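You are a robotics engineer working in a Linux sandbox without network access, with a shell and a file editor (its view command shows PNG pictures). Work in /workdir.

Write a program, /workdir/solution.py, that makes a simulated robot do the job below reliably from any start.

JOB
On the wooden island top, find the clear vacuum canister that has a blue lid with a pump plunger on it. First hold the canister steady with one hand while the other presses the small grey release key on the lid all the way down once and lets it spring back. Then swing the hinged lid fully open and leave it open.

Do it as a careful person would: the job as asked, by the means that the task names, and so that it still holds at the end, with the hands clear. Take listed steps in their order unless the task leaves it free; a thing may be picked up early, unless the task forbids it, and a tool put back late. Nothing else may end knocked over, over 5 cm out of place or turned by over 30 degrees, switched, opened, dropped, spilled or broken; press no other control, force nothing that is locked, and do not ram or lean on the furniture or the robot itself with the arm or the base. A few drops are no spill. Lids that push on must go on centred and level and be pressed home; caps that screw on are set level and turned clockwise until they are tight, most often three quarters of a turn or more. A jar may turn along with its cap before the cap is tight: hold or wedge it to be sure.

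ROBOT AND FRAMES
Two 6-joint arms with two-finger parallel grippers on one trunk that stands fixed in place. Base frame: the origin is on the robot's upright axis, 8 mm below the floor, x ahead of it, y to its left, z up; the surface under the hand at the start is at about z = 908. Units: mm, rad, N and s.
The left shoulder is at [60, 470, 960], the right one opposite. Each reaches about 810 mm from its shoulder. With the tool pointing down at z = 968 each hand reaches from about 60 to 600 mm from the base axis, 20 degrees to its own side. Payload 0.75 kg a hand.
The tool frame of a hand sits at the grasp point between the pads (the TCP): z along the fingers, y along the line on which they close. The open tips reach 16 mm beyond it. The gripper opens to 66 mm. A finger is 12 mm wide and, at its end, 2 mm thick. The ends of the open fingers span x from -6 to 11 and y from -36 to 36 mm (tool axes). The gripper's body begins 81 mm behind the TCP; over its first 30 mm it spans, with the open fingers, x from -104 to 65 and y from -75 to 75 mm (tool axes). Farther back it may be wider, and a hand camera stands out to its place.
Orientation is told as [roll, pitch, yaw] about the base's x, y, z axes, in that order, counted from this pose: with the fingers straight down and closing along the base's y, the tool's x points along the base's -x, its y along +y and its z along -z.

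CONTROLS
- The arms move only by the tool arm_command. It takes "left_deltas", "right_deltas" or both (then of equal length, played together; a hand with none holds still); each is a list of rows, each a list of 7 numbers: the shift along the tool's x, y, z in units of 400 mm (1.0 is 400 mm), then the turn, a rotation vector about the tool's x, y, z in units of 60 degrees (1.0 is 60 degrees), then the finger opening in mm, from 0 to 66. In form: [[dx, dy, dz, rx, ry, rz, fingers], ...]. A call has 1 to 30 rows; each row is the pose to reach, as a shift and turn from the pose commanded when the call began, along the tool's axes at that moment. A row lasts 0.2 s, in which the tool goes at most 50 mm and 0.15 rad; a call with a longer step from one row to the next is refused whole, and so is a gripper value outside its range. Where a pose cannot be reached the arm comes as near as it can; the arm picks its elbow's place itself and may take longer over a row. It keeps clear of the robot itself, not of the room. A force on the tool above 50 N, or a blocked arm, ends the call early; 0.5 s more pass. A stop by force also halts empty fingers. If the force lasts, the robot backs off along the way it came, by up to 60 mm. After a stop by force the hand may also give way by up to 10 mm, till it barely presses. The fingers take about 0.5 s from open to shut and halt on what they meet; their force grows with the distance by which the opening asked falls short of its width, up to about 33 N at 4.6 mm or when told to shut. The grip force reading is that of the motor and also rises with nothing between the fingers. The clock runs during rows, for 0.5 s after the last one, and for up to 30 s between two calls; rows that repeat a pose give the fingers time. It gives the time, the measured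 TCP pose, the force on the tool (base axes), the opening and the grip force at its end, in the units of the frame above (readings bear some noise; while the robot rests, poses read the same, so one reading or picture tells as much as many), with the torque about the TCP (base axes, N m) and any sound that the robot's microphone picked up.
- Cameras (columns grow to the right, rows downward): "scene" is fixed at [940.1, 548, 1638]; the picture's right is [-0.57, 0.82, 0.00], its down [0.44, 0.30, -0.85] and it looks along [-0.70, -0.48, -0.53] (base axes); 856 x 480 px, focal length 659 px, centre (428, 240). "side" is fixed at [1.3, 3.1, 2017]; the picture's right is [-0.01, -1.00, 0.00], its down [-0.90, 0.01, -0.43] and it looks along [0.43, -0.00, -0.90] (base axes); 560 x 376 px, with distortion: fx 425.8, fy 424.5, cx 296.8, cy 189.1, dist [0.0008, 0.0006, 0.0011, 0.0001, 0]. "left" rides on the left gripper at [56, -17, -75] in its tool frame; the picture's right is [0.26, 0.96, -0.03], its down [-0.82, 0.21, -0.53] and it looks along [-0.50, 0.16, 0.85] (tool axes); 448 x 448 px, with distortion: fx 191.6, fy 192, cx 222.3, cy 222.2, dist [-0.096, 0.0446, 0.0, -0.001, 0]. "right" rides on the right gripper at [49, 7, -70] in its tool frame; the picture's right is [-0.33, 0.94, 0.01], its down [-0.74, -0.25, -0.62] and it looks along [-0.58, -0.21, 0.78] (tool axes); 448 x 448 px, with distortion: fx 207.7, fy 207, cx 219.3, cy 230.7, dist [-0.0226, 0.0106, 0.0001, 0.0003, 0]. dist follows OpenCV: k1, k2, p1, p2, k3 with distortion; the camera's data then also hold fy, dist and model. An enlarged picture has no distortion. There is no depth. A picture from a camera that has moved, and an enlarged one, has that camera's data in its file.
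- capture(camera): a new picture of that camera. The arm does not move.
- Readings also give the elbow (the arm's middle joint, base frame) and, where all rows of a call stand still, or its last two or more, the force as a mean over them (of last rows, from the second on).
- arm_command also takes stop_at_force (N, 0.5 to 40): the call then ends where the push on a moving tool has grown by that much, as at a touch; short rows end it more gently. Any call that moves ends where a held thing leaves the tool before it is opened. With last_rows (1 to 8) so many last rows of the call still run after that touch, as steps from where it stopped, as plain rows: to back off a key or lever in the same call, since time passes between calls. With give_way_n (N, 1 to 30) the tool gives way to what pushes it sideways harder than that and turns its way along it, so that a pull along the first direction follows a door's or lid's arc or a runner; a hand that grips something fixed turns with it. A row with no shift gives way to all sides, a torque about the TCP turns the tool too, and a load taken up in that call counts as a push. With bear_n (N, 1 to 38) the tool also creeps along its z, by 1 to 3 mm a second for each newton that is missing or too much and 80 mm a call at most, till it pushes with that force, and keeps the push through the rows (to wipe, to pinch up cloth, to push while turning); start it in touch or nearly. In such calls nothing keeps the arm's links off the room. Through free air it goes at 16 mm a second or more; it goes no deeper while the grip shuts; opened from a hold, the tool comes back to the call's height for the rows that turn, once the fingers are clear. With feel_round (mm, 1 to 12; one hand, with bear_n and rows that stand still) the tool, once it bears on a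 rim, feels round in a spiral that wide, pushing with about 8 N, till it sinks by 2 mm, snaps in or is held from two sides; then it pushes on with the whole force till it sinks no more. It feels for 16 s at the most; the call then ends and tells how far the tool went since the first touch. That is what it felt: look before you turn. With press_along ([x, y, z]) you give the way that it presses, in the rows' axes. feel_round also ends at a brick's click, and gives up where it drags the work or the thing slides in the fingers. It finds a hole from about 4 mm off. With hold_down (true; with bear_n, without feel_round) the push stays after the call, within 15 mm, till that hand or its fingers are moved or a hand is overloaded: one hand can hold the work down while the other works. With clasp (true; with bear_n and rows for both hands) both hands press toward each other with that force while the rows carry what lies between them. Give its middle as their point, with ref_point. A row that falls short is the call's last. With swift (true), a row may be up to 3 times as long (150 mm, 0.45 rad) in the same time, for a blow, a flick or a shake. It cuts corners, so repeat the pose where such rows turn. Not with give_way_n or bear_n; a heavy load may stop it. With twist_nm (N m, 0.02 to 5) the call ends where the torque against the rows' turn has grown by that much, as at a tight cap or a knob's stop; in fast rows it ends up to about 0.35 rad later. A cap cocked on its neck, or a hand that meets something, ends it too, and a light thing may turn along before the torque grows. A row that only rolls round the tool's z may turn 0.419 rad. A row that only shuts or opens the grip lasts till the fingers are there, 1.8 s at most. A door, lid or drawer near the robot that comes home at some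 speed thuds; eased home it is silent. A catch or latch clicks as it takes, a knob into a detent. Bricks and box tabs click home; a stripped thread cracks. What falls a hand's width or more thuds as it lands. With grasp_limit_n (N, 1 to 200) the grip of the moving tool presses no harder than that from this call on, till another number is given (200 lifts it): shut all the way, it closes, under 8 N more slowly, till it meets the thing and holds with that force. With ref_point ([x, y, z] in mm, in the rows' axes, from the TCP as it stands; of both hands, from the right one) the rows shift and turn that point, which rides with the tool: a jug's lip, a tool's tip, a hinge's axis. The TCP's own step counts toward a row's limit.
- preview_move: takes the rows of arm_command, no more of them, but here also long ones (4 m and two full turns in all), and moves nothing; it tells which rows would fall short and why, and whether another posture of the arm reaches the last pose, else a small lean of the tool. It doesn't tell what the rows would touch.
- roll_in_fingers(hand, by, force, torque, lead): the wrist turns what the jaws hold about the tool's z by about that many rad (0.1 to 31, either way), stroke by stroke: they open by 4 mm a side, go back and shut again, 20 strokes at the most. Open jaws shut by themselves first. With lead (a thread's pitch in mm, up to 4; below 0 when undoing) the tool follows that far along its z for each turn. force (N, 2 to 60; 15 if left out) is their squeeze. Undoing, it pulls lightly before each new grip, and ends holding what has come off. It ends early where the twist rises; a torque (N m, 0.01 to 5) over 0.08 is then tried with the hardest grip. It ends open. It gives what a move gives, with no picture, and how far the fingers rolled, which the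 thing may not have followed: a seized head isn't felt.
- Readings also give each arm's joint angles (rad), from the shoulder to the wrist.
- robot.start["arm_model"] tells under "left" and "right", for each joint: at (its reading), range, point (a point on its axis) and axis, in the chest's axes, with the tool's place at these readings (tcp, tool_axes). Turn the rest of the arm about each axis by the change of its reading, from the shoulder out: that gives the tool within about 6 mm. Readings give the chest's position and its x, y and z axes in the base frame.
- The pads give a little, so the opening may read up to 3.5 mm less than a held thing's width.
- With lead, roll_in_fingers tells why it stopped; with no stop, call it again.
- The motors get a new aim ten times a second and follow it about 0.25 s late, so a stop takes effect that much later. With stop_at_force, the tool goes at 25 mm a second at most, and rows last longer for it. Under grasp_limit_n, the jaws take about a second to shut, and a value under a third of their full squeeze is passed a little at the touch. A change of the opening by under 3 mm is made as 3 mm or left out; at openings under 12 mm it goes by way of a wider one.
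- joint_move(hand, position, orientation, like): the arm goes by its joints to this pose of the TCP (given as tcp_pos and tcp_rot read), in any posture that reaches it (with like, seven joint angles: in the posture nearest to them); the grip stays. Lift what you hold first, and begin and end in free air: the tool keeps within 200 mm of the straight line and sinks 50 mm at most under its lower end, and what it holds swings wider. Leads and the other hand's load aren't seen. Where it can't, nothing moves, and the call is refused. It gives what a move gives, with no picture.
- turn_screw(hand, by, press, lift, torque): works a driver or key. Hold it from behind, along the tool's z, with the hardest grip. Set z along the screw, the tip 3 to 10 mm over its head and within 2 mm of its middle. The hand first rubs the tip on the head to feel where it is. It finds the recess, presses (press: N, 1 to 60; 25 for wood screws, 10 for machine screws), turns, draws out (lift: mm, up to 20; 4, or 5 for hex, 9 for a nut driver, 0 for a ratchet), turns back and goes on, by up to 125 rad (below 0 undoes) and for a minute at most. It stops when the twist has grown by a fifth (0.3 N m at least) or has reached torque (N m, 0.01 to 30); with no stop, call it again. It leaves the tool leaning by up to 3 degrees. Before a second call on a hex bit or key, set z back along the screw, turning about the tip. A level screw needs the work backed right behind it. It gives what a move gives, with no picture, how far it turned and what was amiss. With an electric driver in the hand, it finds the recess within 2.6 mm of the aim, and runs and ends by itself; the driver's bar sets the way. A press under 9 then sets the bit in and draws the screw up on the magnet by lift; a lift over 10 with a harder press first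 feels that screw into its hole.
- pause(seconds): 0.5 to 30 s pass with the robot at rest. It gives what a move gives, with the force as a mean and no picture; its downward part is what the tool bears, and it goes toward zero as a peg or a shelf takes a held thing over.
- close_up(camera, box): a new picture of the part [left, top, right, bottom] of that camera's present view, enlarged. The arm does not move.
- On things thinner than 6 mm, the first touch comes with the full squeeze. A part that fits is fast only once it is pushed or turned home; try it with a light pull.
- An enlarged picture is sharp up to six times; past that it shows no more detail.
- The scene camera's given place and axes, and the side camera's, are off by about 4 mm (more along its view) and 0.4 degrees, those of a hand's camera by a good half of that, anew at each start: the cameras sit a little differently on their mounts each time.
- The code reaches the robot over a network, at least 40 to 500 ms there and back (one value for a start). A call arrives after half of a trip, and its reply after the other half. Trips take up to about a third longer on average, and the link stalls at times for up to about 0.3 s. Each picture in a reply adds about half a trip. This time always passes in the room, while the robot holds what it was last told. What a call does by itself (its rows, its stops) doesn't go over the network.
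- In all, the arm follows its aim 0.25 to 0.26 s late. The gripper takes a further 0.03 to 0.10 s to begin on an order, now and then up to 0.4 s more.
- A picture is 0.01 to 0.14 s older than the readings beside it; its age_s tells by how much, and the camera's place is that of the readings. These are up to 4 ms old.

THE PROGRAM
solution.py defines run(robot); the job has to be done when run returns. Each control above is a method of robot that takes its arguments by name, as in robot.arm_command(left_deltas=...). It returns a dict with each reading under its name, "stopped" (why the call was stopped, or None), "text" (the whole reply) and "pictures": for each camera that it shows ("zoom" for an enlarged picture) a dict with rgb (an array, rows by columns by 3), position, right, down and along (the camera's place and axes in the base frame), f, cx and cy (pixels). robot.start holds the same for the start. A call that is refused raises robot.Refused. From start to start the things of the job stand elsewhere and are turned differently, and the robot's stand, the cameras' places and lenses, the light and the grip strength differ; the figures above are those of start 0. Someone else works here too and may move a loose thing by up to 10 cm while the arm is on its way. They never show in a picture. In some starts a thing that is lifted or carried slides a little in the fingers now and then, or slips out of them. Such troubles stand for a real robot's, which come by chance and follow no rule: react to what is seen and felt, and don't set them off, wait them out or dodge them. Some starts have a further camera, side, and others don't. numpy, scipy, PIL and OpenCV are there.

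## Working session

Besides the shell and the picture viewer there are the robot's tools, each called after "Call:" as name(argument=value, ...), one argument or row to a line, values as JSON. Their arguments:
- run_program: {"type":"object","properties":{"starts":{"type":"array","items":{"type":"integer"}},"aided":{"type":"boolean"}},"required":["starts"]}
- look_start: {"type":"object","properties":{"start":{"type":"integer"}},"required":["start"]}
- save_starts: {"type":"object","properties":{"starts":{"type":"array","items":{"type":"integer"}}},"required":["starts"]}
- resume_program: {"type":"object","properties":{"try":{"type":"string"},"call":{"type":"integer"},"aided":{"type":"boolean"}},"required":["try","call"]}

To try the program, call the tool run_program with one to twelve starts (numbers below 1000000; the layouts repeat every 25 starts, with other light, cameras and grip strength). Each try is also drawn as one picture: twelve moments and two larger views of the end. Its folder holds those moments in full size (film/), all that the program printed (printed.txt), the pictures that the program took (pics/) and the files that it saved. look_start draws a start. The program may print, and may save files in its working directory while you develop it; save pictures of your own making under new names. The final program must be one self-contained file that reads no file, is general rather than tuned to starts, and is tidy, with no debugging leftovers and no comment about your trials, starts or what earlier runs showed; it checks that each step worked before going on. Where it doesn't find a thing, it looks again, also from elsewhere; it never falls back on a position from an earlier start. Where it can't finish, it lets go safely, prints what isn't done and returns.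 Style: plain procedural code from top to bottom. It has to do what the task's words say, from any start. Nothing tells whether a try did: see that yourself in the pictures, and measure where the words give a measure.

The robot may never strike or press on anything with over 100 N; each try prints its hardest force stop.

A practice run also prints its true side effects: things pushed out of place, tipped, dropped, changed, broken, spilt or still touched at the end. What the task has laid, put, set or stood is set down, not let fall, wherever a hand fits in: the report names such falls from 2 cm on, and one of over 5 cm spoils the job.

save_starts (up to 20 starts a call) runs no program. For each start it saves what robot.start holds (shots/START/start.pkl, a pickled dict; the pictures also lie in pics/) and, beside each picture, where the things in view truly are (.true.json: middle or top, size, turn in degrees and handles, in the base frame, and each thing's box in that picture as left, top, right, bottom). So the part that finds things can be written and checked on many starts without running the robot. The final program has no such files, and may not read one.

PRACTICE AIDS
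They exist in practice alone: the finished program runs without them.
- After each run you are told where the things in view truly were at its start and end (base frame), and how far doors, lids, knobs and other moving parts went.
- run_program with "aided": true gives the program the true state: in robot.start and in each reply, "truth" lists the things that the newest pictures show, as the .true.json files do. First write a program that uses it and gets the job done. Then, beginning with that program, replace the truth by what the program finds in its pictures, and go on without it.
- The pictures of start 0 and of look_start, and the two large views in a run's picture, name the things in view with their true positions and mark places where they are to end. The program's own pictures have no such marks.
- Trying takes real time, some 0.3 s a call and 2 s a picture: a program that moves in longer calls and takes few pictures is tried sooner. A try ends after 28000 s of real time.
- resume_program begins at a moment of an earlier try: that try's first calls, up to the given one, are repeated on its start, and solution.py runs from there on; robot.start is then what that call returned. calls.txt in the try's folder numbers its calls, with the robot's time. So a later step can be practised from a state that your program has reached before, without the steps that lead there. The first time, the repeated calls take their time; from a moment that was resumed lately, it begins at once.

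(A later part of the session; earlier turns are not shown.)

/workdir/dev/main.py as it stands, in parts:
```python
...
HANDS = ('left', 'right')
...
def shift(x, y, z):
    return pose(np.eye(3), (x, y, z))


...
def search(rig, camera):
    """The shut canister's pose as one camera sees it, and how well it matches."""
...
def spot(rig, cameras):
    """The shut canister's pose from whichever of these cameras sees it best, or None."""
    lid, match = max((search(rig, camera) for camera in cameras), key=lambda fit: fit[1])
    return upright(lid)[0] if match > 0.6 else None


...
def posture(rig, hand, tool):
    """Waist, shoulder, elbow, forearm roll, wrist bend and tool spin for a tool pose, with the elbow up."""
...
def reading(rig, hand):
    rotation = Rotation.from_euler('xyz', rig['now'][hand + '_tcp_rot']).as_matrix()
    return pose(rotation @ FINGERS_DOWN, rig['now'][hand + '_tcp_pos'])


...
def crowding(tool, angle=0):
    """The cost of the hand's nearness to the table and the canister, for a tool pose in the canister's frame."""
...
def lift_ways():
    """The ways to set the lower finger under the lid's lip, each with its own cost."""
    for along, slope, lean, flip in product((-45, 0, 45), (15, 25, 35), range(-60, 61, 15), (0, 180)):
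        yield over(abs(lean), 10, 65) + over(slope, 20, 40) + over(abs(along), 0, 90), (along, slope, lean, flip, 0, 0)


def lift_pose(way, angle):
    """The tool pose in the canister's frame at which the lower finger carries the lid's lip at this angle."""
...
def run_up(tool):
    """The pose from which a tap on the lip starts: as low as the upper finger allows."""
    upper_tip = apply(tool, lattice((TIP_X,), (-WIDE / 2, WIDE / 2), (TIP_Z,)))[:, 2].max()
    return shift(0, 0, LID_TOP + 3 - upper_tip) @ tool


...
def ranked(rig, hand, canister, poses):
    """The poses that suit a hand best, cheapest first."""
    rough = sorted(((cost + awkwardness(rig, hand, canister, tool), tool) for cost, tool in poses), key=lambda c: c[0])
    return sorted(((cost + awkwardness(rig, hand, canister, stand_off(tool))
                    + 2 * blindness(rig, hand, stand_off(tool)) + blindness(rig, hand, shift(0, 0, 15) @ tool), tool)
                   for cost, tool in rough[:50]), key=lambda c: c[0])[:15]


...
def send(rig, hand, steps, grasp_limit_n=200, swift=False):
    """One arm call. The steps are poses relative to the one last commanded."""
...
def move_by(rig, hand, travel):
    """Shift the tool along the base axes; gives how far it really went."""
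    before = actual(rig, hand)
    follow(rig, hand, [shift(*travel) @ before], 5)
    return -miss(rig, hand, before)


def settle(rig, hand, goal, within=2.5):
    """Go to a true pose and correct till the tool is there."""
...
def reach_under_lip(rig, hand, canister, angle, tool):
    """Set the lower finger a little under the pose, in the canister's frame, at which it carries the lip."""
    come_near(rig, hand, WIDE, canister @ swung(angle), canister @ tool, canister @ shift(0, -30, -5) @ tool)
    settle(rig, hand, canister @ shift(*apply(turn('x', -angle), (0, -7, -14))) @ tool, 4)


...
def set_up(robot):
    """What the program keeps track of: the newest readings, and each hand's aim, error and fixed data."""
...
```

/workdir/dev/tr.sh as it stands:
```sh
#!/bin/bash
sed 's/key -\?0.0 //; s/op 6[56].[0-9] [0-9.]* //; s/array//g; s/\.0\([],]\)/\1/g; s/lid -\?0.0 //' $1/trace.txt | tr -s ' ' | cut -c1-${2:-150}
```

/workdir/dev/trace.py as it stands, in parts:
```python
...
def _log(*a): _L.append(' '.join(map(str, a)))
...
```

```bash
cd /workdir && cat dev/e9.py | sed -n 12,60p; ls runs/009_start8; dev/tr.sh runs/009_start8 150 | tail -42; grep -n "pin" runs/012_start0/trace.txt | head -5 | cut -c1-200
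```

```text
def run(robot):
    rig = set_up(robot)
    canister = spot(rig, rig['fixed'])
    plans = []
    for along in (-40, 0, 40):
        braces = [(over(-t[2, 2], 0.5, 0.85) + over(t[1, 2], -0.7, 0), t) for c, t in fingertip_on((along, 78, 68))]
        pries = [(over(slope, 28, 42), pry_pose(along, slope, side, roll)) for slope, side, roll in product((32, 38), (-1, 1), (5, 20))
                 if abs(along - side * PRY_OPENING) < 60]
        plans.append((*plan_pair(rig, canister, braces, pries), along))
    _, holder, brace, hand, tool, along = min(plans, key=lambda p: p[0])
    side = np.sign(along - apply(tool, (TIP_X, 0, TIP_Z))[0])
    _log('plan', along, side, np.round(tool[:3, :3].T, 2).tolist(), np.round(brace[:3, 2], 2))
    come_near(rig, holder, 0, canister, canister @ brace, canister @ shift(0, 10, 15) @ brace)
    settle(rig, holder, canister @ brace)
    settle(rig, holder, canister @ shift(0, -7, 0) @ brace)
    come_near(rig, hand, PRY_OPENING, canister, canister @ tool, canister @ shift(0, -25, 8) @ tool)
    settle(rig, hand, canister @ shift(0, -10, 0) @ tool, 2, 2)
    settle(rig, hand, canister @ shift(0, -2, 0) @ tool, 2, 2)
    inward = {holder: -canister[:3, 1], hand: canister[:3, 1]}
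    gone = {holder: 0, hand: 0}
    for _ in range(50):
        h = min(gone, key=gone.get)
        gone[h] += move_by(rig, h, 4 * inward[h]) @ inward[h] + 1
        push = [-np.dot(rig['now'][h + '_ft_force'], inward[h]) for h in (holder, hand)]
        _log('   push', np.round(push))
        if min(push) > 27 or max(norm(rig['now'][h + '_ft_force']) for h in HANDS) > 40: break
    for _ in range(9):
        before = reading(rig, hand)
        tips = apply(before, [[8.5, s * PRY_OPENING / 2, 16] for s in (-1, 1)])
        pivot = pose(canister[:3, :3], tips[np.argmax(side * tips @ canister[:3, 0])])
        send(rig, hand, [inv(before) @ pivot @ shift(0, 0, 4 * k) @ turn('y', side * 5 * k) @ inv(pivot) @ before for k in (0.5, 1)])
        _log('   B', np.round(apply(inv(canister) @ actual(rig, holder), (TIP_X, 0, 16)), 1), [np.round(canister[:3, :3].T @ rig['now'][h + '_ft_force']) for h in (holder, hand)], np.round(canister[:3, :3].T @ rig['now'][hand + '_wrist_torque'], 2))
    look_closely(rig, 'scene', apply(canister, (0, 0, 80)), 130)
calls.txt
film
film.png
fits.pkl
pics
printed.txt
solution.py
trace.txt
92.3 l follow<swing_<come_n 24 [ 69.4 -130.6 138. ] [ 69.5 -114.3 195.8] F [-12 7 -1] op 60.1 0.1 [474, -53, 933] 171.0 0 
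93.3 l follow<settle<come_n 1 [ 60.5 -129.5 137.8] [ 60.5 -113.8 195.9] F [-12 6 -2] op 60.1 0.0 [474, -53, 933] 171.0 0 
 sight left True 0.87 E [ 6. 10.6 20.6] [4. 0.6 0.8]
96.0 l follow<settle<come_n 7 [ 40.1 -96.3 78. ] [ 40.4 -81.2 136.2] F [1 0 4] op 60.1 0.1 [474, -53, 933] 171.0 0 
97.2 l move_b<settle<come_n 2 [ 44. -96.8 71.3] [ 44.2 -81.9 129.5] F [ 3 -1 5] op 60.1 0.2 [474, -53, 933] 171.0 0 
 sight left True 0.72 E [10.8 12.2 24. ] [3.9 0.4 0.6]
98.8 l follow<settle<come_n 1 [ 43.9 -98.1 70.8] [ 43.9 -82.5 128.8] F [2 0 3] op 60.1 0.2 [474, -53, 933] 171.0 0 
100.0 l follow<settle<open_l 2 [ 49.3 -77.8 61. ] [ 49. -61.9 119. ] F [-10 9 3] op 60.1 0.1 [474, -53, 933] 171.0 0 
101.2 l move_b<settle<open_l 2 [ 44.2 -75. 62.5] [ 44.1 -59.2 120.5] F [-12 10 2] op 60.1 0.2 [474, -53, 933] 171.0 0 
102.2 l follow<settle<open_l 1 [ 45.6 -67.8 66.8] [ 45.2 -52.3 124.8] F [-11 10 1] op 60.1 0.0 [474, -53, 933] 171.0 0 
103.4 l follow<open_l 2 [ 44.4 -67.2 68.7] [ 44.2 -51.3 126.7] F [-6 6 -3] op 60.1 0.1 [474, -53, 933] 171.0 0 
104.8 l follow<open_l 3 [ 45.3 -67.7 76. ] [ 43.9 -51.9 134. ] F [ 1 -1 -9] op 60.1 0.0 [474, -53, 933] 171.0 0 
106.2 l follow<open_l 3 [ 44.9 -67.5 81. ] [ 44. -51.8 139.8] F [ 3 -3 -14] op 60.9 2.7 [474, -53, 934] 170.0 1 
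107.8 l follow<open_l 4 [ 45.2 -66.4 107.5] [ 45.2 -52.3 166.7] F [ 2 -3 -14] op 60.9 2.2 lid 0.1 [472, -48, 946] 168.0 12 
109.0 l follow<open_l 2 [ 44.2 -65.4 115.7] [ 44.6 -51.9 175.3] F [ 2 -4 -15] op 61.1 2.2 lid 0.1 [472, -50, 949] 167.0 16 
110.2 l follow<open_l 2 [ 43.7 -63.2 130.3] [ 44. -51.1 189.4] F [ 1 0 -11] op 60.3 1.1 [470, -56, 952] 167.0 19 
111.2 l follow<open_l 1 [ 47.2 -57.3 146.6] [ 47.6 -46.5 205.7] F [ 1 0 -8] op 60.1 0.2 [470, -58, 933] 170.0 0 
112.2 l follow<open_l 1 [ 45.6 -54.5 152.8] [ 46.5 -43.7 211.9] F [-5 6 -5] op 60.1 0.1 [470, -58, 933] 170.0 0 
113.2 l follow<open_l 1 [ 46.1 -50.3 157. ] [ 47. -39.7 216.2] F [-5 7 -3] op 60.1 0.0 [470, -58, 933] 170.0 0 
114.2 l follow<open_l 1 [ 46.1 -44.5 165.6] [ 46.3 -35. 224.9] F [-12 11 -2] op 60.1 0.1 [470, -58, 933] 170.0 0 
115.2 l follow<open_l 1 [ 45.2 -38.4 165. ] [ 45.3 -28.8 224.4] F [-11 11 -1] op 60.1 0.0 [470, -58, 933] 170.0 0 
116.4 l follow<open_l 2 [ 45.8 -29.4 171.7] [ 46.1 -20.6 231.2] F [-11 12 -1] op 60.1 0.1 [470, -58, 933] 170.0 0 
117.3 l follow<open_l 1 [ 45.1 -23.2 176.1] [ 44.9 -15. 235.6] F [-11 12 -1] op 60.1 0.2 [470, -58, 933] 170.0 0 
118.6 l follow<open_l 2 [ 44.1 -15. 181.3] [ 43.9 -7.6 241. ] F [-12 12 -2] op 60.1 0.0 [470, -58, 933] 170.0 0 
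119.8 l follow<open_l 2 [ 44.1 -8.3 185.3] [ 44. -1.3 245. ] F [-12 12 -2] op 60.1 0.1 [470, -58, 933] 170.0 0 
121.0 l follow<open_l 2 [ 46.4 -0. 190.4] [ 46.5 6.2 250.2] F [-12 14 -2] op 60.1 0.0 [470, -58, 933] 170.0 0 
122.2 l follow<open_l 2 [ 44.8 7. 192.7] [ 45.1 12.8 252.5] F [-11 13 -2] op 60.1 0.1 [470, -58, 933] 170.0 0 
123.4 l follow<open_l 2 [ 43.8 16.6 195.1] [ 43.6 21.5 255. ] F [-12 14 -1] op 60.1 0.0 [470, -58, 933] 170.0 0 
124.4 l follow<open_l 1 [ 46. 24.5 196.5] [ 45.8 28.8 256.5] F [-13 13 -1] op 60.1 0.1 [470, -58, 933] 170.0 0 
125.6 l follow<open_l 2 [ 44.5 30.8 201. ] [ 44.8 34.6 261. ] F [-12 14 -3] op 60.1 0.1 [470, -58, 933] 170.0 0 
126.8 l follow<open_l 2 [ 44.2 39.6 202.1] [ 44.2 42.7 262.1] F [-12 15 -3] op 60.1 0.0 [470, -58, 933] 170.0 0 
128.0 l follow<open_l 2 [ 45.6 48.1 204.9] [ 45.6 50.7 264.9] F [-11 15 -1] op 60.1 0.1 [470, -58, 933] 170.0 0 
129.2 l follow<open_l 2 [ 44.8 57.1 204.5] [ 44.6 59.1 264.6] F [-10 14 -1] op 60.1 0.1 [470, -58, 933] 170.0 0 
130.2 l follow<open_l 1 [ 45.2 64.5 204.7] [ 45.2 65.5 264.8] F [-11 16 -2] op 60.1 0.1 [470, -58, 933] 170.0 0 
131.4 l follow<open_l 2 [ 45.1 71.5 207.3] [ 45.1 72.2 267.4] F [-13 17 -3] op 60.1 0.1 [470, -58, 933] 170.0 0 
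132.6 l follow<open_l 2 [ 45.1 82.3 205.1] [ 45.1 82.5 265.2] F [-12 16 -1] op 60.1 0.1 [470, -58, 933] 170.0 0 
133.6 l follow<open_l 1 [ 44.3 89.5 202.2] [ 44.4 89.4 262.3] F [-11 16 0] op 60.1 0.2 [470, -58, 933] 170.0 0 
135.0 l follow<settle<open_l 3 [ 39.9 56.9 183.4] [ 38.2 60. 243.4] F [ 14 -18 -2] op 60.1 0.1 [470, -58, 933] 170.0 0 
137.0 l move_b<settle<open_l 6 [ 45.9 50.5 203.7] [ 44.5 53.7 263.7] F [ 13 -19 -2] op 60.1 0.1 [470, -58, 933] 170.0 0 
138.4 l follow<open_l 3 [ 63.2 -11.8 255. ] [ 62.1 -9.1 315. ] F [ 12 -14 0] op 60.1 0.0 [470, -58, 933] 170.0 0 
144.0 l follow<swing_<go_hom 24 [ 248.2 -501.8 254.3] [ 239.2 -442.7 260.5] F [ 2 -1 -8] op 60.1 0.0 [470, -58, 933] 170.0 0 
## measure_lid [(([466.3, -52.2, 905. ]), 170.2), -0.39] [0.95, 0.99]
3:pin 0.5613274380414656 [-0.5  -0.5  -0.71]
46:     pin [33.3 50.5 92.1] [-22.  -7.  36.]
48:     pin [33.3 50.5 92.1] [-22.  -6.  37.]
50:     pin [33.3 50.5 92.1] [-22.  -7.  38.]
52:     pin [33.3 50.5 92.1] [-23.  -7.  37.]
```

```bash
cd /workdir && grep -l "pry_pose" runs/*/solution.py; for d in $(grep -l "pry_pose" runs/*/solution.py | xargs -n1 dirname); do echo == $d; dev/tr.sh $d 150 | tail -24; done; echo; echo == pin; dev/tr.sh runs/012_start0 130 | tail -24 | grep -v pin;  grep -l "stroke" runs/*/trace.txt
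```

```text
runs/017_start8/solution.py
== runs/017_start8
44.6 r move_b 2 [22.3 66.9 66.2] F [-14 -27 2] op 0.0 17.6 [474, -53, 933] 171.0 0 
 push [29. 26.]
45.8 l move_b 2 [ 21. -69.1 44.1] [-18.2 -73.3 48.4] F [-13 31 1] op 39.7 0.1 [474, -53, 933] 171.0 0 
 push [27. 28.]
47.0 r move_b 2 [19.6 66.8 64.4] F [-16 -30 0] op 0.0 18.2 [474, -53, 933] 172.0 0 
 push [32. 28.]
48.2 l 2 [ 18. -70. 29.7] [-20.9 -74.4 36.3] F [23 4 -1] op 39.7 0.0 [475, -52, 933] 172.0 0 
 B [18.8 66.2 65.3] [([ 9., 29., 1.]), ([-22., -8., -1.])] [-0.39 -0.16 -0.68]
49.4 l 2 [ 18.9 -70.3 31.1] [-19.4 -74.6 40.9] F [24 4 -2] op 39.7 0.1 [475, -52, 933] 172.0 0 
 B [18.7 66.1 65.4] [([ 9., 28., 3.]), ([-23., -8., -2.])] [-0.39 -0.16 -0.64]
50.6 l 2 [ 18.9 -70.3 36. ] [-18.2 -75. 49.2] F [24 5 -2] op 39.7 0.0 [475, -52, 933] 172.0 0 
 B [18.7 66.1 65.4] [([ 8., 30., 2.]), ([-22., -9., -2.])] [-0.32 -0.19 -0.6 ]
51.8 l 2 [ 19. -70.3 39.9] [-16.9 -75. 56.3] F [22 5 -3] op 39.7 0.0 [475, -52, 933] 172.0 0 
 B [18.7 66.1 65.4] [([ 8., 29., 2.]), ([-21., -8., -3.])] [-0.34 -0.15 -0.61]
53.0 l 2 [ 20.5 -70.5 42.9] [-13.6 -75.4 62.2] F [21 7 -3] op 39.5 0.0 [475, -52, 933] 172.0 0 
 B [18.7 66.1 65.4] [([ 9., 30., 1.]), ([-20., -10., -3.])] [-0.31 -0.14 -0.61]
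54.2 l 2 [ 20.3 -71. 40.2] [-12.3 -76.1 62. ] F [22 3 -8] op 39.5 0.1 [474, -52, 933] 171.0 0 
 B [18.8 65.9 65.6] [([ 8., 28., 2.]), ([-22., -7., -8.])] [-0.23 -0.23 -0.6 ]
55.4 l 2 [ 20.9 -71.3 37.2] [ -9.6 -76.2 61.2] F [ 24 3 -11] op 39.1 0.0 lid 0.1 [472, -51, 933] 171.0 0 
 B [19.2 65.6 65.5] [([ 8., 28., 2.]), ([-23., -7., -11.])] [-0.27 -0.17 -0.67]
56.6 l 2 [ 22.8 -71.4 34.3] [ -5.5 -76.2 60.1] F [ 25 3 -15] op 38.6 0.0 lid 0.1 [469, -50, 933] 171.0 0 
 B [19.5 65.2 65.5] [([ 9., 27., 2.]), ([-24., -7., -15.])] [-0.14 -0.11 -0.59]
57.9 l 2 [ 23.9 -71.3 30.5] [ -2.4 -76.1 58.4] F [ 26 -2 -19] op 38.6 0.1 lid 0.1 [466, -49, 933] 170.0 0 
 B [20.7 64.4 65.8] [([ 8., 26., 2.]), ([-26., -2., -19.])] [-0.49 -0.12 0. ]

== pin
125.1 l move_b<sink 2 [ 43.2 -70. 74.5] [ 43.1 -43. 128.2] F [ 0 1 -9] op 60.1 0.0 [476, 55, 948] -157.0 0 
126.1 l move_b<sink 2 [ 43.4 -69.8 78.3] [ 43.4 -42.7 131.9] F [ 0 1 -10] op 60.1 0.3 [476, 55, 948] -157.0 0 
127.1 l move_b<sink 2 [ 43.5 -70.5 78.7] [ 43.3 -43.1 132.3] F [ 1 0 -11] op 60.3 1.0 [476, 55, 948] -157.0 0 
128.1 l move_b<sink 2 [ 43.6 -70.8 79. ] [ 43.2 -42.8 132.6] F [ 2 -1 -14] op 60.5 1.2 [476, 55, 948] -157.0 0 
129.1 l move_b<sink 2 [ 43.6 -71.1 79.2] [ 43.1 -42.8 132.7] F [ 1 -2 -16] op 60.6 2.2 [476, 55, 948] -157.0 0 
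130.1 l move_b<sink 2 [ 43.6 -71.2 79.4] [ 42.9 -42.4 133. ] F [ 2 -2 -18] op 60.9 2.4 lid 0.1 [476, 55, 948] -157.0 0 
131.1 l move_b<sink 2 [ 43.8 -71.2 79.6] [ 42.8 -42.1 133.2] F [ 3 -5 -20] op 61.0 3.1 lid 0.1 [476, 55, 948] -157.0 0 
132.1 l move_b<sink 2 [ 44. -71.1 81.3] [ 42.9 -41.7 134.7] F [ 4 -4 -22] op 61.0 3.1 lid 0.1 [476, 55, 948] -157.0 1 
133.0 l move_b<sink 2 [ 44.3 -71.2 84.8] [ 43.1 -41.8 138.2] F [ 3 -4 -22] op 61.0 2.8 lid 0.1 [477, 54, 950] -157.0 2 
134.0 l move_b<sink 2 [ 44.5 -71.6 87.3] [ 43.3 -41.9 140.8] F [ 4 -4 -22] op 61.2 4.0 lid 0.1 [477, 54, 950] -157.0 2 
135.0 l move_b<sink 2 [ 44.8 -72. 90.6] [ 43.4 -42.2 144.1] F [ 4 -5 -22] op 61.2 4.0 lid 0.1 [477, 53, 951] -157.0 3 
136.0 l move_b<sink 2 [ 43.6 -72.9 102.2] [ 42.9 -44. 155.3] F [ 0 0 -12] op 60.5 0.0 [476, 52, 948] -155.0 0 
runs/015_start0/trace.txt
runs/015_start13/trace.txt
runs/015_start5/trace.txt
runs/015_start8/trace.txt
runs/016_start0/trace.txt
runs/016_start1/trace.txt
runs/016_start13/trace.txt
runs/016_start4/trace.txt
runs/016_start6/trace.txt
runs/016_start7/trace.txt
runs/016_start8/trace.txt
runs/016_start9/trace.txt
```

```bash
cd /workdir && grep -n "close_up" runs/021_start26/calls.txt | head -8 | cut -c1-120; cat > dev/e11.py <<'E'

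def run(robot):
    rig = set_up(robot)
    canister = spot(rig, rig['fixed'])
    def poses():
        for cost, way in lift_ways():
            if way[0] == 0: yield 2 * cost + crowding(run_up(lift_pose(way, 0))), lift_pose(way, 0)
    cost, tool, hand = min(((*ranked(rig, hand, canister, poses())[0], hand) for hand in HANDS), key=lambda plan: plan[0])
    _S['can'] = canister
    _log('cost', cost, hand, np.round(posture(rig, hand, canister @ tool)))
    reach_under_lip(rig, hand, canister, 0, tool)
    for rows in ((149, 27), (149, 27), (149, 60), (149, 100, 30), (149, 149, 0)):
        settle(rig, hand, canister @ shift(0, -1, 0) @ run_up(tool))
        move_by(rig, hand, (0, 0, 2))
        before = reading(rig, hand)
        _log('stroke', rows)
        send(rig, hand, [inv(before) @ shift(0, 0, z) @ before for z in rows], swift=True)
        rig['lead'][hand] *= -1
        lid = [t for t in rig['now']['truth'] if t['name'] == 'vacuum canister lid'][0]['now']
        if lid > 1: break
E
cat dev/main.py dev/e11.py dev/trace.py > solution.py
```

```text
2:2 0.2 s close_up
4:4 0.6 s close_up
5:5 0.7 s close_up
6:6 0.9 s close_up
53:53 63.4 s close_up
54:54 63.6 s close_up
95:95 107.3 s close_up
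96:96 107.5 s close_up
```

Call:
resume_program(
  try="021_start26",
  call=54,
  aided=true,
)

```text
start 26: the program ran to its end; ended at 79 s after 19 calls; force stops 0; side effects: vacuum box lid is still touched; vacuum box lid was not taken as far as it goes; picture: runs/022_start26/film.png
truly, at the start (base frame, mm): vacuum canister middle [442.0, -52.0, 943.0], turned -169.0 degrees; vacuum release key middle [385.0, -23.0, 998.0], slid to -0.0 (shut 0.0, open 3.0); vacuum canister lid middle [441.0, -46.0, 991.0], turned to -0.0 degrees (shut 0.0, open 100.0); kitchen scale tare button middle [519.0, -520.0, 922.0], slid to -0.0 (shut 0.0, open 2.0); green shaker lid middle [588.0, -286.0, 1095.0], turned -120.0 degrees; green shaker bottle middle [588.0, -286.0, 986.0], turned -120.0 degrees; kitchen scale middle [611.0, -475.0, 912.0], turned -96.0 degrees; island right drawer middle [434.0, -471.0, 760.0], slid to 0.0 (shut 0.0, open 300.0); orange half middle [526.0, -752.0, 921.0], turned -96.0 degrees; juice glass middle [643.0, -644.0, 946.0], turned -96.0 degrees; vacuum pump plunger middle [442.0, -52.0, 1090.0], slid to -0.0 (shut 0.0, open 40.0)
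truly, at the end (base frame, mm): vacuum canister middle [443.0, -53.0, 943.0], turned -169.0 degrees; vacuum release key middle [386.0, -25.0, 1006.0], slid to -0.0 (shut 0.0, open 3.0); vacuum canister lid middle [442.0, -48.0, 996.0], turned to 4.1 degrees (shut 0.0, open 100.0); vacuum pump plunger middle [444.0, -61.0, 1095.0], slid to -0.0 (shut 0.0, open 40.0); powder scoop middle [634.0, -132.0, 911.0], turned -147.0 degrees; island left drawer middle [495.0, 105.0, 760.0], slid to 0.0 (shut 0.0, open 300.0); kitchen scale tare button middle [519.0, -520.0, 922.0], slid to -0.0 (shut 0.0, open 2.0); green shaker bottle middle [588.0, -286.0, 986.0], turned -120.0 degrees; green shaker lid middle [588.0, -286.0, 1095.0], turned -120.0 degrees; cocoa protein pouch middle [807.0, -32.0, 1008.0], turned 166.0 degrees; daily greens pouch middle [811.0, 43.0, 1007.0], turned 166.0 degrees; coffee protein pouch middle [811.0, -97.0, 1003.0], turned 166.0 degrees; kitchen scale middle [611.0, -475.0, 912.0], turned -96.0 degrees; vanilla protein pouch middle [822.0, 108.0, 1009.0], turned 166.0 degrees; peach electrolytes pouch middle [810.0, 174.0, 1002.0], turned 166.0 degrees; island right drawer middle [434.0, -471.0, 760.0], slid to 0.0 (shut 0.0, open 300.0)
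truly, parts that move: vacuum release key slides from 0 (shut) to 3 (open) mm: -0 at the start, -0 to 3 on the way, -0 at the end; vacuum canister lid turns from 0 (shut) to 100 (open) degrees: -0 at the start, -0 to 4.5 on the way, 4.1 at the end; kitchen scale tare button slides from 0 (shut) to 2 (open) mm: -0 at the start, -0 to -0 on the way, -0 at the end; island right drawer slides from 0 (shut) to 300 (open) mm: 0 at the start, 0 to 0 on the way, 0 at the end; vacuum pump plunger slides from 0 (shut) to 40 (open) mm: -0 at the start, -0 to -0 on the way, -0 at the end; island left drawer slides from 0 (shut) to 300 (open) mm: 0 at the start, 0 to 0 on the way, 0 at the end
```

```bash
cd /workdir && dev/tr.sh runs/022_start26 150
```

```text
## spot (([432.8, -53.4, 918.7]), -168.8) [0.85, 0.91] 
cost 1.1581369944705382 left [-40. 60. 82. -77. 35. 3.]
69.5 l swing_<come_n 21 [ 3.7 -125. 143. ] [ 4.1 -96.6 202.4] F [ 3 -2 7] [443, -53, 943] -169.0 0 
70.3 l settle<come_n 1 [ 0.1 -126.3 145.1] [ -0.1 -98. 204.6] F [-14 8 -5] [443, -53, 943] -169.0 0 
 sight left 2 0.76 E [-10.8 -1.5 19.4] [ 0.9 -2.7 -1.3]
73.1 l settle<come_n 9 [ -1.4 -97. 70.3] [ -1.7 -69.2 130. ] F [-12 11 1] [443, -53, 943] -169.0 0 
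 sight left 3 0.83 E [-9.6 1.1 17.8] [ 0.5 -2.3 -1.4]
74.0 l settle<come_n 1 [ -0. -95.4 70. ] [ -0.3 -67.9 129.9] F [ 5 -1 4] [443, -53, 943] -169.0 0 
75.1 l settle<reach_ 3 [ 0.1 -73.8 58.7] [ 0.7 -45.8 118.4] F [-12 12 0] [443, -53, 943] -169.0 0 
76.3 l settle 3 [ -1.2 -67.2 38.4] [ -1.1 -39.5 98.2] F [ 4 -1 6] [443, -53, 943] -169.0 0 
77.0 l settle 1 [ 0.7 -67. 35.7] [ 0.4 -39.4 95.5] F [ 3 -3 6] [443, -53, 943] -169.0 0 
78.2 l 2 [ 1.5 -67.3 35. ] [ 1.4 -39.1 94.5] F [-4 2 -3] [443, -53, 943] -169.0 0 
stroke (149, 27)
79.1 l 2 [ 0.7 -62.5 84.9] [ 2.7 -35.8 145.2] F [ 3 -1 5] lid 4.5 [443, -53, 943] -169.0 0 
```

```bash
cd /workdir && ls runs/022_start26/film; tail -5 runs/022_start26/calls.txt; dev/tr.sh runs/021_start43 150 | grep -n "" | grep -v "lower<\|weigh_<\|bear_d" | sed -n 1,200p | cut -c1-128 | awk 'NR<=26 || /lid [1-9]/' | tail -62
```

```text
00_0s.png
01_6s.png
02_16s.png
03_23s.png
04_31s.png
05_41s.png
06_48s.png
07_60s.png
08_64s.png
09_64s.png
10_75s.png
11_79s.png
69 75.1 s arm_command
70 76.3 s arm_command
71 77.0 s arm_command
72 78.2 s arm_command
73 79.1 s arm_command
1:## spot (([521.5, 201.9, 912.3]), 13.0) [0.7, 0.91] 
2:## measure_lid [(([521.3, 202.5, 912.2]), 13.1), -0.55] [0.83, 0.98] 
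3:## plan_release [22.47, 'right', (([-78.7, -47. , 78. ]), -64.7), 'left', (([ 58. , -30.7, 110.9]), 165.6)] [0.83, 0.98] 
4:11.2 r swing_<come_n 29 [-129.2 -75.4 112.7] [-96.8 -74.8 158.3] F [-10 -18 -2] op 55.9 0.0 [529, 207, 935] 13.0 0 
5:12.4 r settle<come_n 2 [-127.5 -72.8 117.8] [-95.3 -72.3 163.5] F [-4 -6 -6] op 55.9 0.0 [529, 207, 935] 13.0 0 
6: sight right 4 0.85 E [-12.9 1.7 20.5] [ 1. -1.9 -7.2]
7:15.6 r settle<come_n 10 [-81.1 -41.4 67.9] [-49.1 -41.5 113.8] F [-14 -25 -4] op 55.9 0.0 [529, 207, 935] 13.0 0 
8:16.7 r settle<come_n 1 [-80.4 -41.8 63.3] [-48.7 -42. 109.3] F [3 5 6] op 55.9 0.1 [529, 207, 935] 13.0 0 
9:17.8 r settle<come_n 1 [-82.3 -41.2 60.3] [-50. -41.5 105.9] F [ 6 11 4] op 55.9 0.0 [529, 207, 935] 13.0 0 
10: sight right 5 0.9 E [-14.6 -0.3 22.1] [ 1. -1.7 -7.2]
11:19.3 r settle<come_n 1 [-82.8 -43. 55.1] [-50.5 -42.7 100.6] F [-13 -26 -2] op 55.9 0.0 [529, 207, 935] 13.0 0 
12:20.2 r settle<come_n 1 [-81.8 -42.1 56.1] [-49.7 -41.8 101.9] F [ -7 -11 -2] op 55.9 0.0 [529, 207, 935] 13.0 0 
13:21.3 r settle<come_n 1 [-82.8 -41.6 55.8] [-50.3 -41.5 101.3] F [-1 -4 -7] op 55.9 0.0 [529, 207, 935] 13.0 0 
14:22.3 r settle<come_n 1 [-81.4 -42.6 57.9] [-49.5 -42.4 103.8] F [-2 -5 -6] op 55.9 0.1 [529, 207, 935] 13.0 0 
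23:37.7 r take_h<releas 8 [-77.1 -42.5 53.2] [-50.1 -42.7 94.6] F [ -5 -10 4] op 49.5 6.3 [529, 207, 935] 13.0 0 
24:40.9 l swing_<come_n 12 [ 55.4 6.7 187.8] F [-24 6 -10] op 0.0 24.7 [529, 208, 935] 13.0 0 
25:42.1 l settle<come_n 1 [ 56. 3.7 187.4] F [20 -2 9] op 0.0 24.7 [529, 208, 935] 13.0 0 
26: sight left 6 0.73 E [-5.2 -0.9 20.4] [ 3. 0.8 -4.4]
27:45.8 l settle<come_n 10 [ 55.3 -40.2 117.8] F [4 0 6] op 0.0 25.1 [529, 208, 935] 13.0 0 
28: sight left 7 0.66 E [-2.8 1.6 21.6] [ 3. 0.2 -5.9]
29:47.7 l settle<come_n 1 [ 53. -41.5 112.5] F [-22 7 -5] op 0.0 25.0 [529, 208, 935] 13.0 0 
30:48.7 l settle<come_n 1 [ 56.3 -40.8 111.8] F [ 1 0 -3] op 0.0 24.9 [529, 208, 935] 13.0 0 
31:49.7 l settle<come_n 1 [ 55.6 -41.9 112.8] F [ 2 -2 -5] op 0.0 25.0 [529, 208, 935] 13.0 0 
32:50.7 l settle<come_n 1 [ 54.4 -41.4 112.4] F [-1 -1 -7] op 0.0 25.1 [529, 208, 935] 13.0 0 
33:51.7 l settle<come_n 1 [ 56.3 -41.3 119.5] F [29 -8 4] op 0.0 25.0 [529, 208, 935] 13.0 0 
34:52.7 l settle<come_n 1 [ 53.6 -41.3 121. ] F [-14 5 -7] op 0.0 24.5 [529, 208, 935] 13.0 0 
147:204.5 r tap_li 2 [-45.5 -64.2 81.9] [-45.9 -36.4 141.7] F [10 11 3] lid 3.9 [500, 181, 935] 2.0 0 
157:215.7 r rise<clear_ 6 [-45.4 -68.9 72.4] [-46.4 -41. 132.2] F [-2 -2 -8] lid 2.6 [500, 181, 935] 2.0 0 
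158:217.5 r rise<clear_ 5 [-46.3 -69.2 83.5] [-46.8 -40.8 143.1] F [ 0 1 -10] lid 4.0 [500, 181, 935] 2.0 0 
159:219.5 r clear_ 6 [ -62.8 -128. 162.1] [ -63.6 -100.1 221.9] F [15 15 1] lid 2.6 [500, 181, 935] 2.0 0 
160:225.1 r swing_<clear_ 24 [-237.5 -668.9 230.4] [-233.4 -603. 232.5] F [11 1 8] lid 2.6 [500, 181, 935] 2.0 0 
163:230.9 l swing_<come_n 18 [-100.6 -100.1 145.5] [-101. -71.6 205. ] F [ 0 -4 6] lid 2.6 [500, 181, 935] 2.0 0 
164:232.0 l settle<come_n 1 [-100.4 -99.5 138.3] [-100.1 -72. 198.3] F [ 1 -4 5] lid 2.6 [500, 181, 935] 2.0 0 
166:234.9 l settle<come_n 8 [ -46. -100.8 75.2] [-46.2 -73.3 135.2] F [-4 7 3] lid 2.6 [500, 181, 935] 2.0 0 
168:236.8 l settle<come_n 1 [ -45. -101.9 77. ] [-45. -73.4 136.5] F [-10 22 -1] lid 2.6 [500, 181, 935] 2.0 0 
169:238.2 l settle<reach_ 3 [-44.8 -80.1 56.1] [-44. -53.9 116.7] F [ 8 -23 -5] lid 2.6 [500, 181, 935] 2.0 0 
170:239.2 l settle<reach_ 1 [-44.2 -78.1 67.9] [-44.4 -50.1 127.7] F [ 9 -22 -4] lid 2.6 [500, 181, 935] 2.0 0 
171:240.2 l settle<swing_ 1 [-45.2 -71.2 73.3] [-45.5 -43.2 133. ] F [ 9 -21 -5] lid 2.6 [500, 181, 935] 2.0 0 
172:242.7 l carry_<swing_ 9 [-45.3 -59. 138. ] [-45.3 -31. 197.8] F [ 8 -22 -3] lid 24.1 [500, 181, 935] 2.0 0 
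174:249.0 l carry_<swing_ 23 [-45. 64.8 210.5] [-45.1 93.5 270. ] F [ 7 -15 0] lid 91.9 [500, 181, 935] 2.0 0 
176:251.8 l carry_<swing_ 5 [-45.4 83. 206.2] [-45.3 111. 266. ] F [ 8 -16 0] lid 100.0 [500, 182, 936] 2.0 0 
177:253.1 l carry_<swing_ 3 [-44.6 56.7 208.3] [-45. 85.3 267.8] F [-5 13 -3] lid 100.0 [499, 182, 935] 2.0 0 
178:255.0 l clear_ 5 [-106.7 39.2 253.3] [-107. 66.9 313.2] F [ 2 -1 -8] lid 100.0 [499, 182, 935] 2.0 0 
179:260.1 l swing_<clear_ 22 [-226.6 103.1 304.9] [-229.2 37.1 305.2] F [-10 12 -19] lid 100.0 [499, 182, 935] 2.0 0 
```

View /workdir/runs/021_start43/film.png

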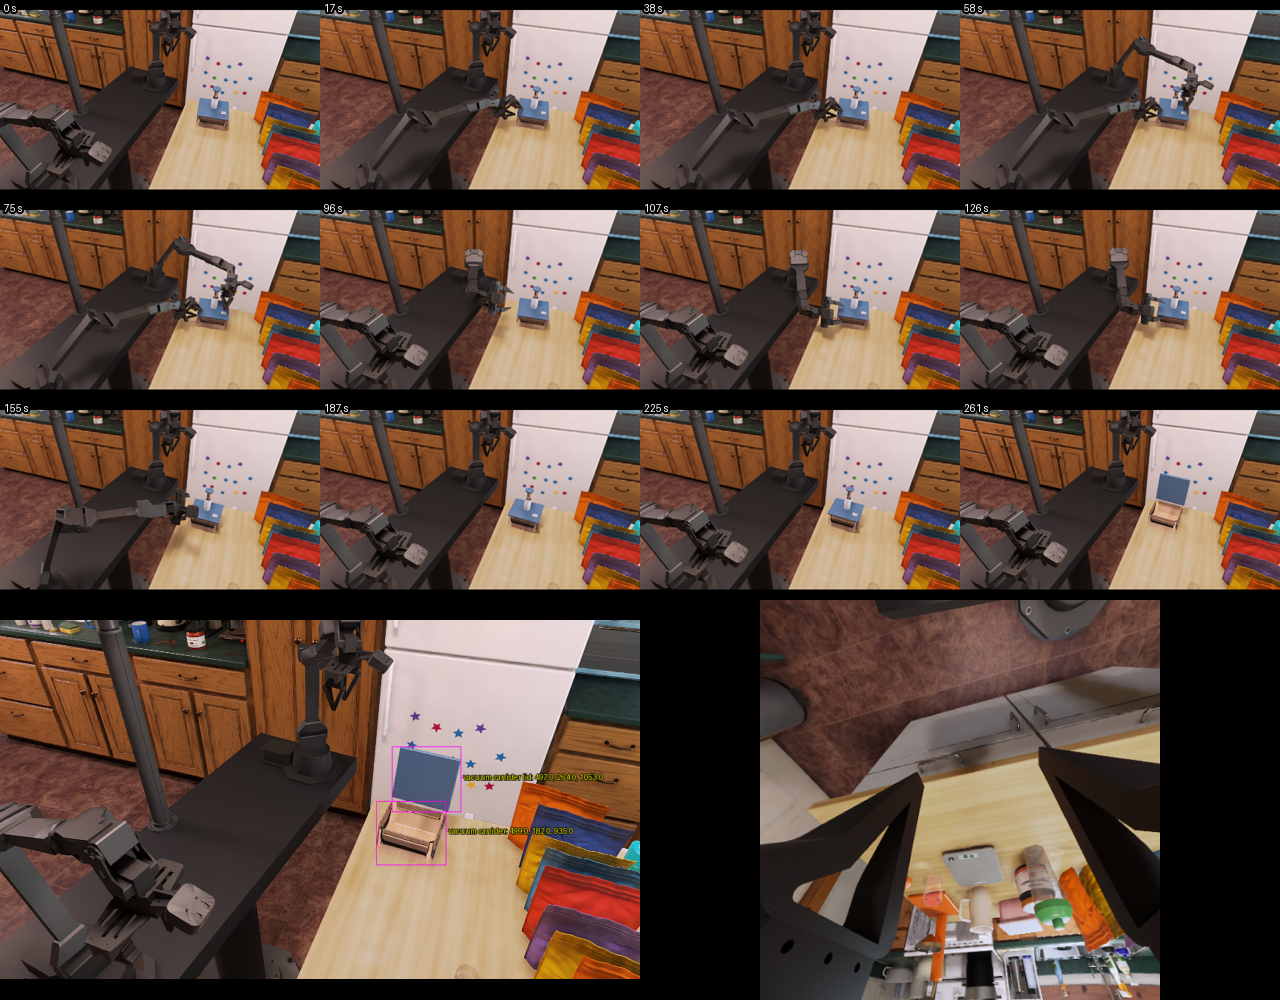

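```bash
cd /workdir && cat dev/tpath.py; dev/tr.sh runs/021_start43 150 | grep -n "" | sed -n 35,76p | grep -v "bear_d" | cut -c1-120
```

```text
import json,pickle,time,types,sys
from multiprocessing import Pool
exec(open('dev/main.py').read())
np.set_printoptions(suppress=True,linewidth=200)
I=lambda a:','.join(str(int(round(x))) for x in a)
PTS=np.vstack([HAND_BODY,lattice((-6,11),(-36,36),(16,))])
def one(i):
    global follow
    s=pickle.load(open(f'shots/{i}/start.pkl','rb'))
    th={}
    for cam in ('side','scene','left','right'):
        try: th.update({t['name']:t for t in json.load(open(f'shots/{i}/pics/000_{cam}.true.json'))['things']})
        except FileNotFoundError: pass
    c=th['vacuum canister']
    rig=set_up(types.SimpleNamespace(start=s));C=shift(*(np.array(c['centre'])-[0,0,40]))@turn('z',c['yaw'])
    cost,ho,H,pr,P=plan_release(rig,C);c2,T,li=plan_tap(rig,C);cl,l2,way=plan_lift(rig,C,0)
    got=[]
    follow=lambda rig,hand,w,st: got.append(w)
    out=f'{i} {cost:.1f} {c2:.1f} {cl:.1f}:'
    for hand,tool in ((ho,H),(pr,P),(li,T),(l2,lift_pose(way,0))):
        assert np.allclose(tool_at(rig,hand,posture(rig,hand,C@tool)),C@tool,atol=1e-3)
        swing_arm(rig,hand,stand_off(C@tool));path=subdivide(got[-1],15)
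        p=np.vstack([apply(inv(C)@t,PTS) for t in path])
        d=min(box_distance(p,(-75,-79,0),(75,65,92)).min(),box_distance(p,(-19,-19,92),(19,19,210)).min())
        path+=[C@tool,C@shift(0,0,-35)@tool]
        arm=lambda t:np.linspace(apply(t,(0,0,-200)),rig['shoulder'][hand]+apply(wrist_frame(*posture(rig,hand,t)[:3]),(0,0,-300)),8)
        q=np.vstack([apply(t,PTS) for t in path]);a=np.vstack([arm(t) for t in path])
        dist=lambda q,t:box_distance(apply(inv(shift(*t['centre'])@turn('z',t['yaw'])),q),-np.array(t['size'])/2,np.array(t['size'])/2).min()
        o=min([(min(dist(q,t),dist(a,t)-35),n) for n,t in th.items() if 'size' in t and n!='vacuum canister'] or [(999,'')])
        out+=f' | {hand[0]} can {d:.0f} tab {p[:,2].min():.0f}'+(f' {o[1]} {o[0]:.0f}' if o[0]<70 else '')
    return out
if __name__=='__main__':
    for l in Pool(4).map(one,range(25)): print(l)
35:53.7 l settle<come_n 1 [ 54. -41.5 122.5] F [-7 2 -1] op 0.0 25.0 [529, 208, 935] 13.0 0 
36:54.7 l settle<come_n 1 [ 54.2 -41. 120.2] F [ 4 -2 6] op 0.0 25.3 [529, 208, 935] 13.0 0 
37:55.7 l lower<touch_ 1 [ 54. -41.3 117.4] F [ 5 -2 7] op 0.0 25.0 [529, 208, 935] 13.0 0 
38:56.7 l lower<touch_ 1 [ 54.2 -41.3 114.5] F [ 5 -2 6] op 0.0 24.9 [529, 208, 935] 13.0 0 
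39:57.7 l lower<touch_ 1 [ 55. -41.2 112.4] F [ 4 -2 7] op 0.0 24.9 [529, 208, 935] 13.0 0 
40:58.7 l lower<touch_ 1 [ 55.8 -41.7 109.3] F [ 5 -1 8] op 0.0 24.8 [529, 208, 935] 13.0 0 
41:59.6 l lower<touch_ 1 [ 54.6 -41.1 105.3] F [15 -4 4] op 0.0 25.2 [529, 208, 935] 13.0 0 
42:60.6 l lower<touch_ 1 [ 54.9 -41.2 101.8] F [ 8 -1 7] op 0.0 24.9 [529, 208, 935] 13.0 0 
43:61.6 l lower<touch_ 1 [ 54.9 -41.3 97.4] F [ 8 -1 6] op 0.0 25.0 [529, 208, 935] 13.0 0 
44:62.6 l lower<touch_ 1 [ 54.8 -41.3 97.1] F [4 0 6] op 0.0 25.0 [529, 208, 935] 13.0 0 
45:63.6 l lower<touch_ 1 [ 55.2 -41.3 96.2] F [7 0 8] op 0.0 24.6 key 0.4 [529, 208, 935] 13.0 0 
46:64.6 l lower<touch_ 1 [ 55.5 -41.4 95.3] F [ 7 -1 10] op 0.0 24.7 key 1.2 [529, 208, 935] 13.0 0 
47:65.6 l lower<touch_ 1 [ 55.2 -42.3 93.1] F [14 -2 12] op 0.0 24.6 key 3.0 [529, 208, 935] 13.0 0 {'heard': 'click'}
48:66.6 l lower<touch_ 1 [ 55.4 -42.6 93. ] F [ 9 0 13] op 0.0 24.6 key 3.0 [529, 208, 935] 13.0 0 
49:67.7 l lower<touch_ 1 [ 55.8 -43.2 92.8] F [15 -2 17] op 0.0 24.6 key 3.0 [529, 208, 935] 13.0 0 
54:73.6 l rise<clear_ 6 [ 56.4 -40.8 96.7] F [-16 5 -4] op 0.0 24.9 key 0.2 [529, 208, 935] 13.0 0 
55:75.4 l rise<clear_ 5 [ 53.5 -41.5 110.4] F [-17 6 -6] op 0.0 25.1 [529, 208, 935] 13.0 0 
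56:77.4 l clear_ 6 [ 57.5 3.1 182.3] F [ 0 0 -8] op 0.0 25.2 [529, 208, 935] 13.0 0 
57:81.1 l swing_<clear_ 12 [-250.8 86.6 305.9] F [ 12 -12 16] op 0.0 25.0 [529, 208, 935] 13.0 0 
58:83.2 r rise<clear_ 6 [-82.8 -42.6 57.5] [-45.3 -43. 111.8] F [ 5 11 0] [529, 208, 935] 13.0 0 
59:85.2 r clear_ 6 [-129.1 -73.9 121.9] [-91.1 -73.7 175.9] F [12 22 0] [529, 208, 935] 13.0 0 
60:90.7 r swing_<clear_ 24 [-379. -643.2 227.7] [-364.6 -578.8 230.4] F [12 0 8] [529, 208, 935] 13.0 0 
61:## measure_lid [(([521.4, 202.9, 912.2]), 13.3), -0.54] [0.82, 0.98] ('true', -0, [529, 208, 935], 13, 0)
62:## plan_lift [4.54, 'left', (-45, 35, 60, 180, 0, 20)] [0.82, 0.98] ('true', -0, [529, 208, 935], 13, 0)
63:95.9 l swing_<come_n 14 [-105.3 -99.2 139.1] [-105.2 -61.2 193.1] F [-13 25 -5] [529, 208, 935] 13.0 0 
64:96.9 l settle<come_n 1 [-99.8 -98.8 130.3] [-99.4 -61.7 184.9] F [ 9 -24 3] [529, 208, 935] 13.0 0 
65: sight left 10 0.93 E [-0.5 9.2 4.4] [ 0.6 4.2 -1.7]
66:99.7 l settle<come_n 8 [-45.4 -99.2 75.1] [-45.6 -60.6 128.6] F [ 2 -6 4] [529, 208, 935] 13.0 0 
67:100.7 l settle<come_n 1 [ -44.5 -100. 65.7] [-44.2 -62.5 120. ] F [-8 14 1] [529, 208, 935] 13.0 0 
68: sight left 11 0.77 E [-3.1 9.1 3.8] [ 1. 6.2 -1.6]
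69:102.1 l settle<come_n 1 [ -44.1 -102. 65.2] [-44.3 -64.4 119.4] F [ 10 -19 0] [529, 208, 935] 13.0 0 
70:103.1 l settle<come_n 1 [ -44.9 -100.8 59.3] [-44.6 -63.9 114.1] F [ 14 -26 -3] [529, 208, 935] 13.0 0 
71:104.4 l settle<come_n 1 [ -45.2 -100.6 70.6] [-45.6 -62.3 124.4] F [ 2 0 -6] [529, 208, 935] 13.0 0 
72:105.5 l settle<come_n 1 [ -45.7 -100.8 65.9] [-45.3 -62.8 119.9] F [ 11 -22 -1] [529, 208, 935] 13.0 0 
73:106.9 l settle<reach_ 3 [-44.9 -78.2 57.3] [-44.8 -40.7 111.6] F [ 10 -23 -4] [529, 208, 935] 13.0 0 
74:107.9 l settle<swing_ 1 [-45.7 -72.2 52. ] [-45.7 -34.1 105.8] F [ 13 -23 -3] [529, 208, 935] 13.0 0 
75:108.9 l settle<swing_ 1 [-46.4 -70.8 51.8] [-46.4 -32.3 105.4] F [-8 12 -2] [528, 209, 935] 12.0 0 
76:109.9 l settle<swing_ 1 [-45.1 -70.6 53.5] [-45.3 -32.3 107.3] F [-11 16 -1] [528, 209, 935] 12.0 0 
```

```bash
cd /workdir && cat dev/fits.py; dev/tr.sh runs/021_start16 150 | grep "^## [ms]" | head -10; python3 - <<'E'
import re,glob,numpy as np
for f in sorted(glob.glob('runs/02[01]_*/trace.txt')):
    seqs=[];cur=[]
    for l in open(f):
        if 'lower<touch' in l:
            z=float(re.search(r'\[([^\]]*)\]',l).group(1).split()[2]); F=int(re.search(r'F \[([^\]]*)\]',l).group(1).split()[2]); cur.append((z,F))
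        elif cur: seqs.append(cur);cur=[]
    print(f[5:16],' | '.join(' '.join(str(F) for z,F in s) for s in seqs))
E
```

```text
import sys,pickle
exec(open('dev/main.py').read())
def draw(view,lid,text='',size=300):
    im=view['rgb'].copy();im[view['seen']==0]=im[view['seen']==0]//4*3+np.uint8([40,40,0])
    _,pts,nor=expect(view,lid)
    if len(pts):
        px=project(view,apply(lid,pts));off,cl=border_offsets(view,view['tint'],6,px,nor,4)
        for p,o,c in zip(px,off,cl): cv2.circle(im,tuple(map(int,p*8)),8,(0,255,0) if c and abs(o)<1.5 else (255,0,0),-1,cv2.LINE_AA,3)
    h,w=im.shape[:2]
    if w>h: im=im[:,(w-h)//2:(w+h)//2]
    im=cv2.resize(im,(size,size),interpolation=cv2.INTER_AREA)
    cv2.putText(im,text,(5,size-8),0,.5,(255,255,255),1,cv2.LINE_AA)
    return im
def sheet(ims,n,path='pics/h.png'):
    ims=list(ims)
    while len(ims)%n: ims.append(ims[0]*0)
    cv2.imwrite(path,np.vstack([np.hstack(ims[i:i+n]) for i in range(0,len(ims),n)])[:,:,::-1])
def load(d):
    V=pickle.load(open(d+'/fits.pkl','rb'))
    for e in V:
        v=prepare(dict(e['view'],dist=None));v['seen']=e['view']['seen'];e['view']=v
    return V
if __name__=='__main__':
    sheet([draw(e['view'],e['lid'],f"{d.split('start')[1]}.{i} {e['score']:.2f}") for d in sys.argv[1:] for i,e in enumerate(load(d))],6)
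## spot (([447.2, 107.6, 902.5]), 158.5) [0.93, 0.98] 
## measure_lid [(([446.8, 107.5, 904.2]), 158.5), -0.54] [0.95, 0.98] 
## measure_lid [(([447.2, 108.2, 904.1]), 158.3), -0.45] [0.94, 0.98] ('true', -0, [454, 113, 934], 158, 0)
## measure_lid [(([447.1, 101.3, 902.7]), 158.9), 24.39] [0.97, 0.97] ('true', 24.8, [453, 112, 934], 158, 0)
## measure_lid [(([445.6, 105.7, 897.9]), 159.4), 90.34] [0.85, 0.67] ('true', 90.5, [453, 112, 934], 158, 0)
## measure_lid None [0.63, 0.45] ('true', 100, [452, 111, 934], 159, 0)
## spot None [0.08, 0.14] ('true', 100, [452, 111, 934], 159, 0)
## spot None [0.14, 0.26] ('true', 100, [452, 111, 934], 159, 0)
## spot None [0.26, 0.31] ('true', 100, [452, 111, 934], 159, 0)
## measure_lid None [0.63, 0.45] ('true', 100, [452, 111, 934], 159, 0)
020_start12 4 4 7 6 8 7 8 11 | 4 6 5 7 5 4 6 6
020_start14 3 3 7 6 | 4 5 5 8 9 12 | 0 3 8 7 7 6 11 14
020_start15 4 6 6 7 6 8 12 | 6 7 5 5 7 7 7 9 11
020_start18 7 5 4 6 6 7 10 | 7 6 6 6 7 8 8 11
021_start16 3 5 6 5 6 7 9 9 10 12 | 6 7 7 7 6 7 9 16 14 17 21 23
021_start19 3 3 8 10 11 9 12 | 6 7 5 6 7 7 7 9 9 10 12 14
021_start20 2 3 6 6 6 8 9 10 12 14 | 5 5 3 8 10 13 15 16 18 19
021_start22 1 1 1 3 4 3 5 | 6 5 4 6 6 10 13 16 16 18
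021_start23 6 6 6 7 8 10 11 13 | 5 5 -3 3 6 6 6 8 8 9 12 13 15
021_start24 7 5 6 6 8 10 11 12 14 | 5 0 4 6 2 6 6 8 10 11 12 13
021_start26 -1 6 6 8 11 12 15 16 | 7 6 6 7 2 6 8 13 14 17 18 20
021_start39 7 8 7 7 8 9 9 12 13 14 | 4 6 6 6 7 6 7 6 7 7 7 9 11 12 13 17
021_start43 2 3 4 4 5 6 8 7 | 7 6 7 8 4 7 6 6 8 10 12 13 17
021_start46 4 5 6 5 4 8 10 11 12 15 | 4 6 5 5 3 11 13 15 15
```

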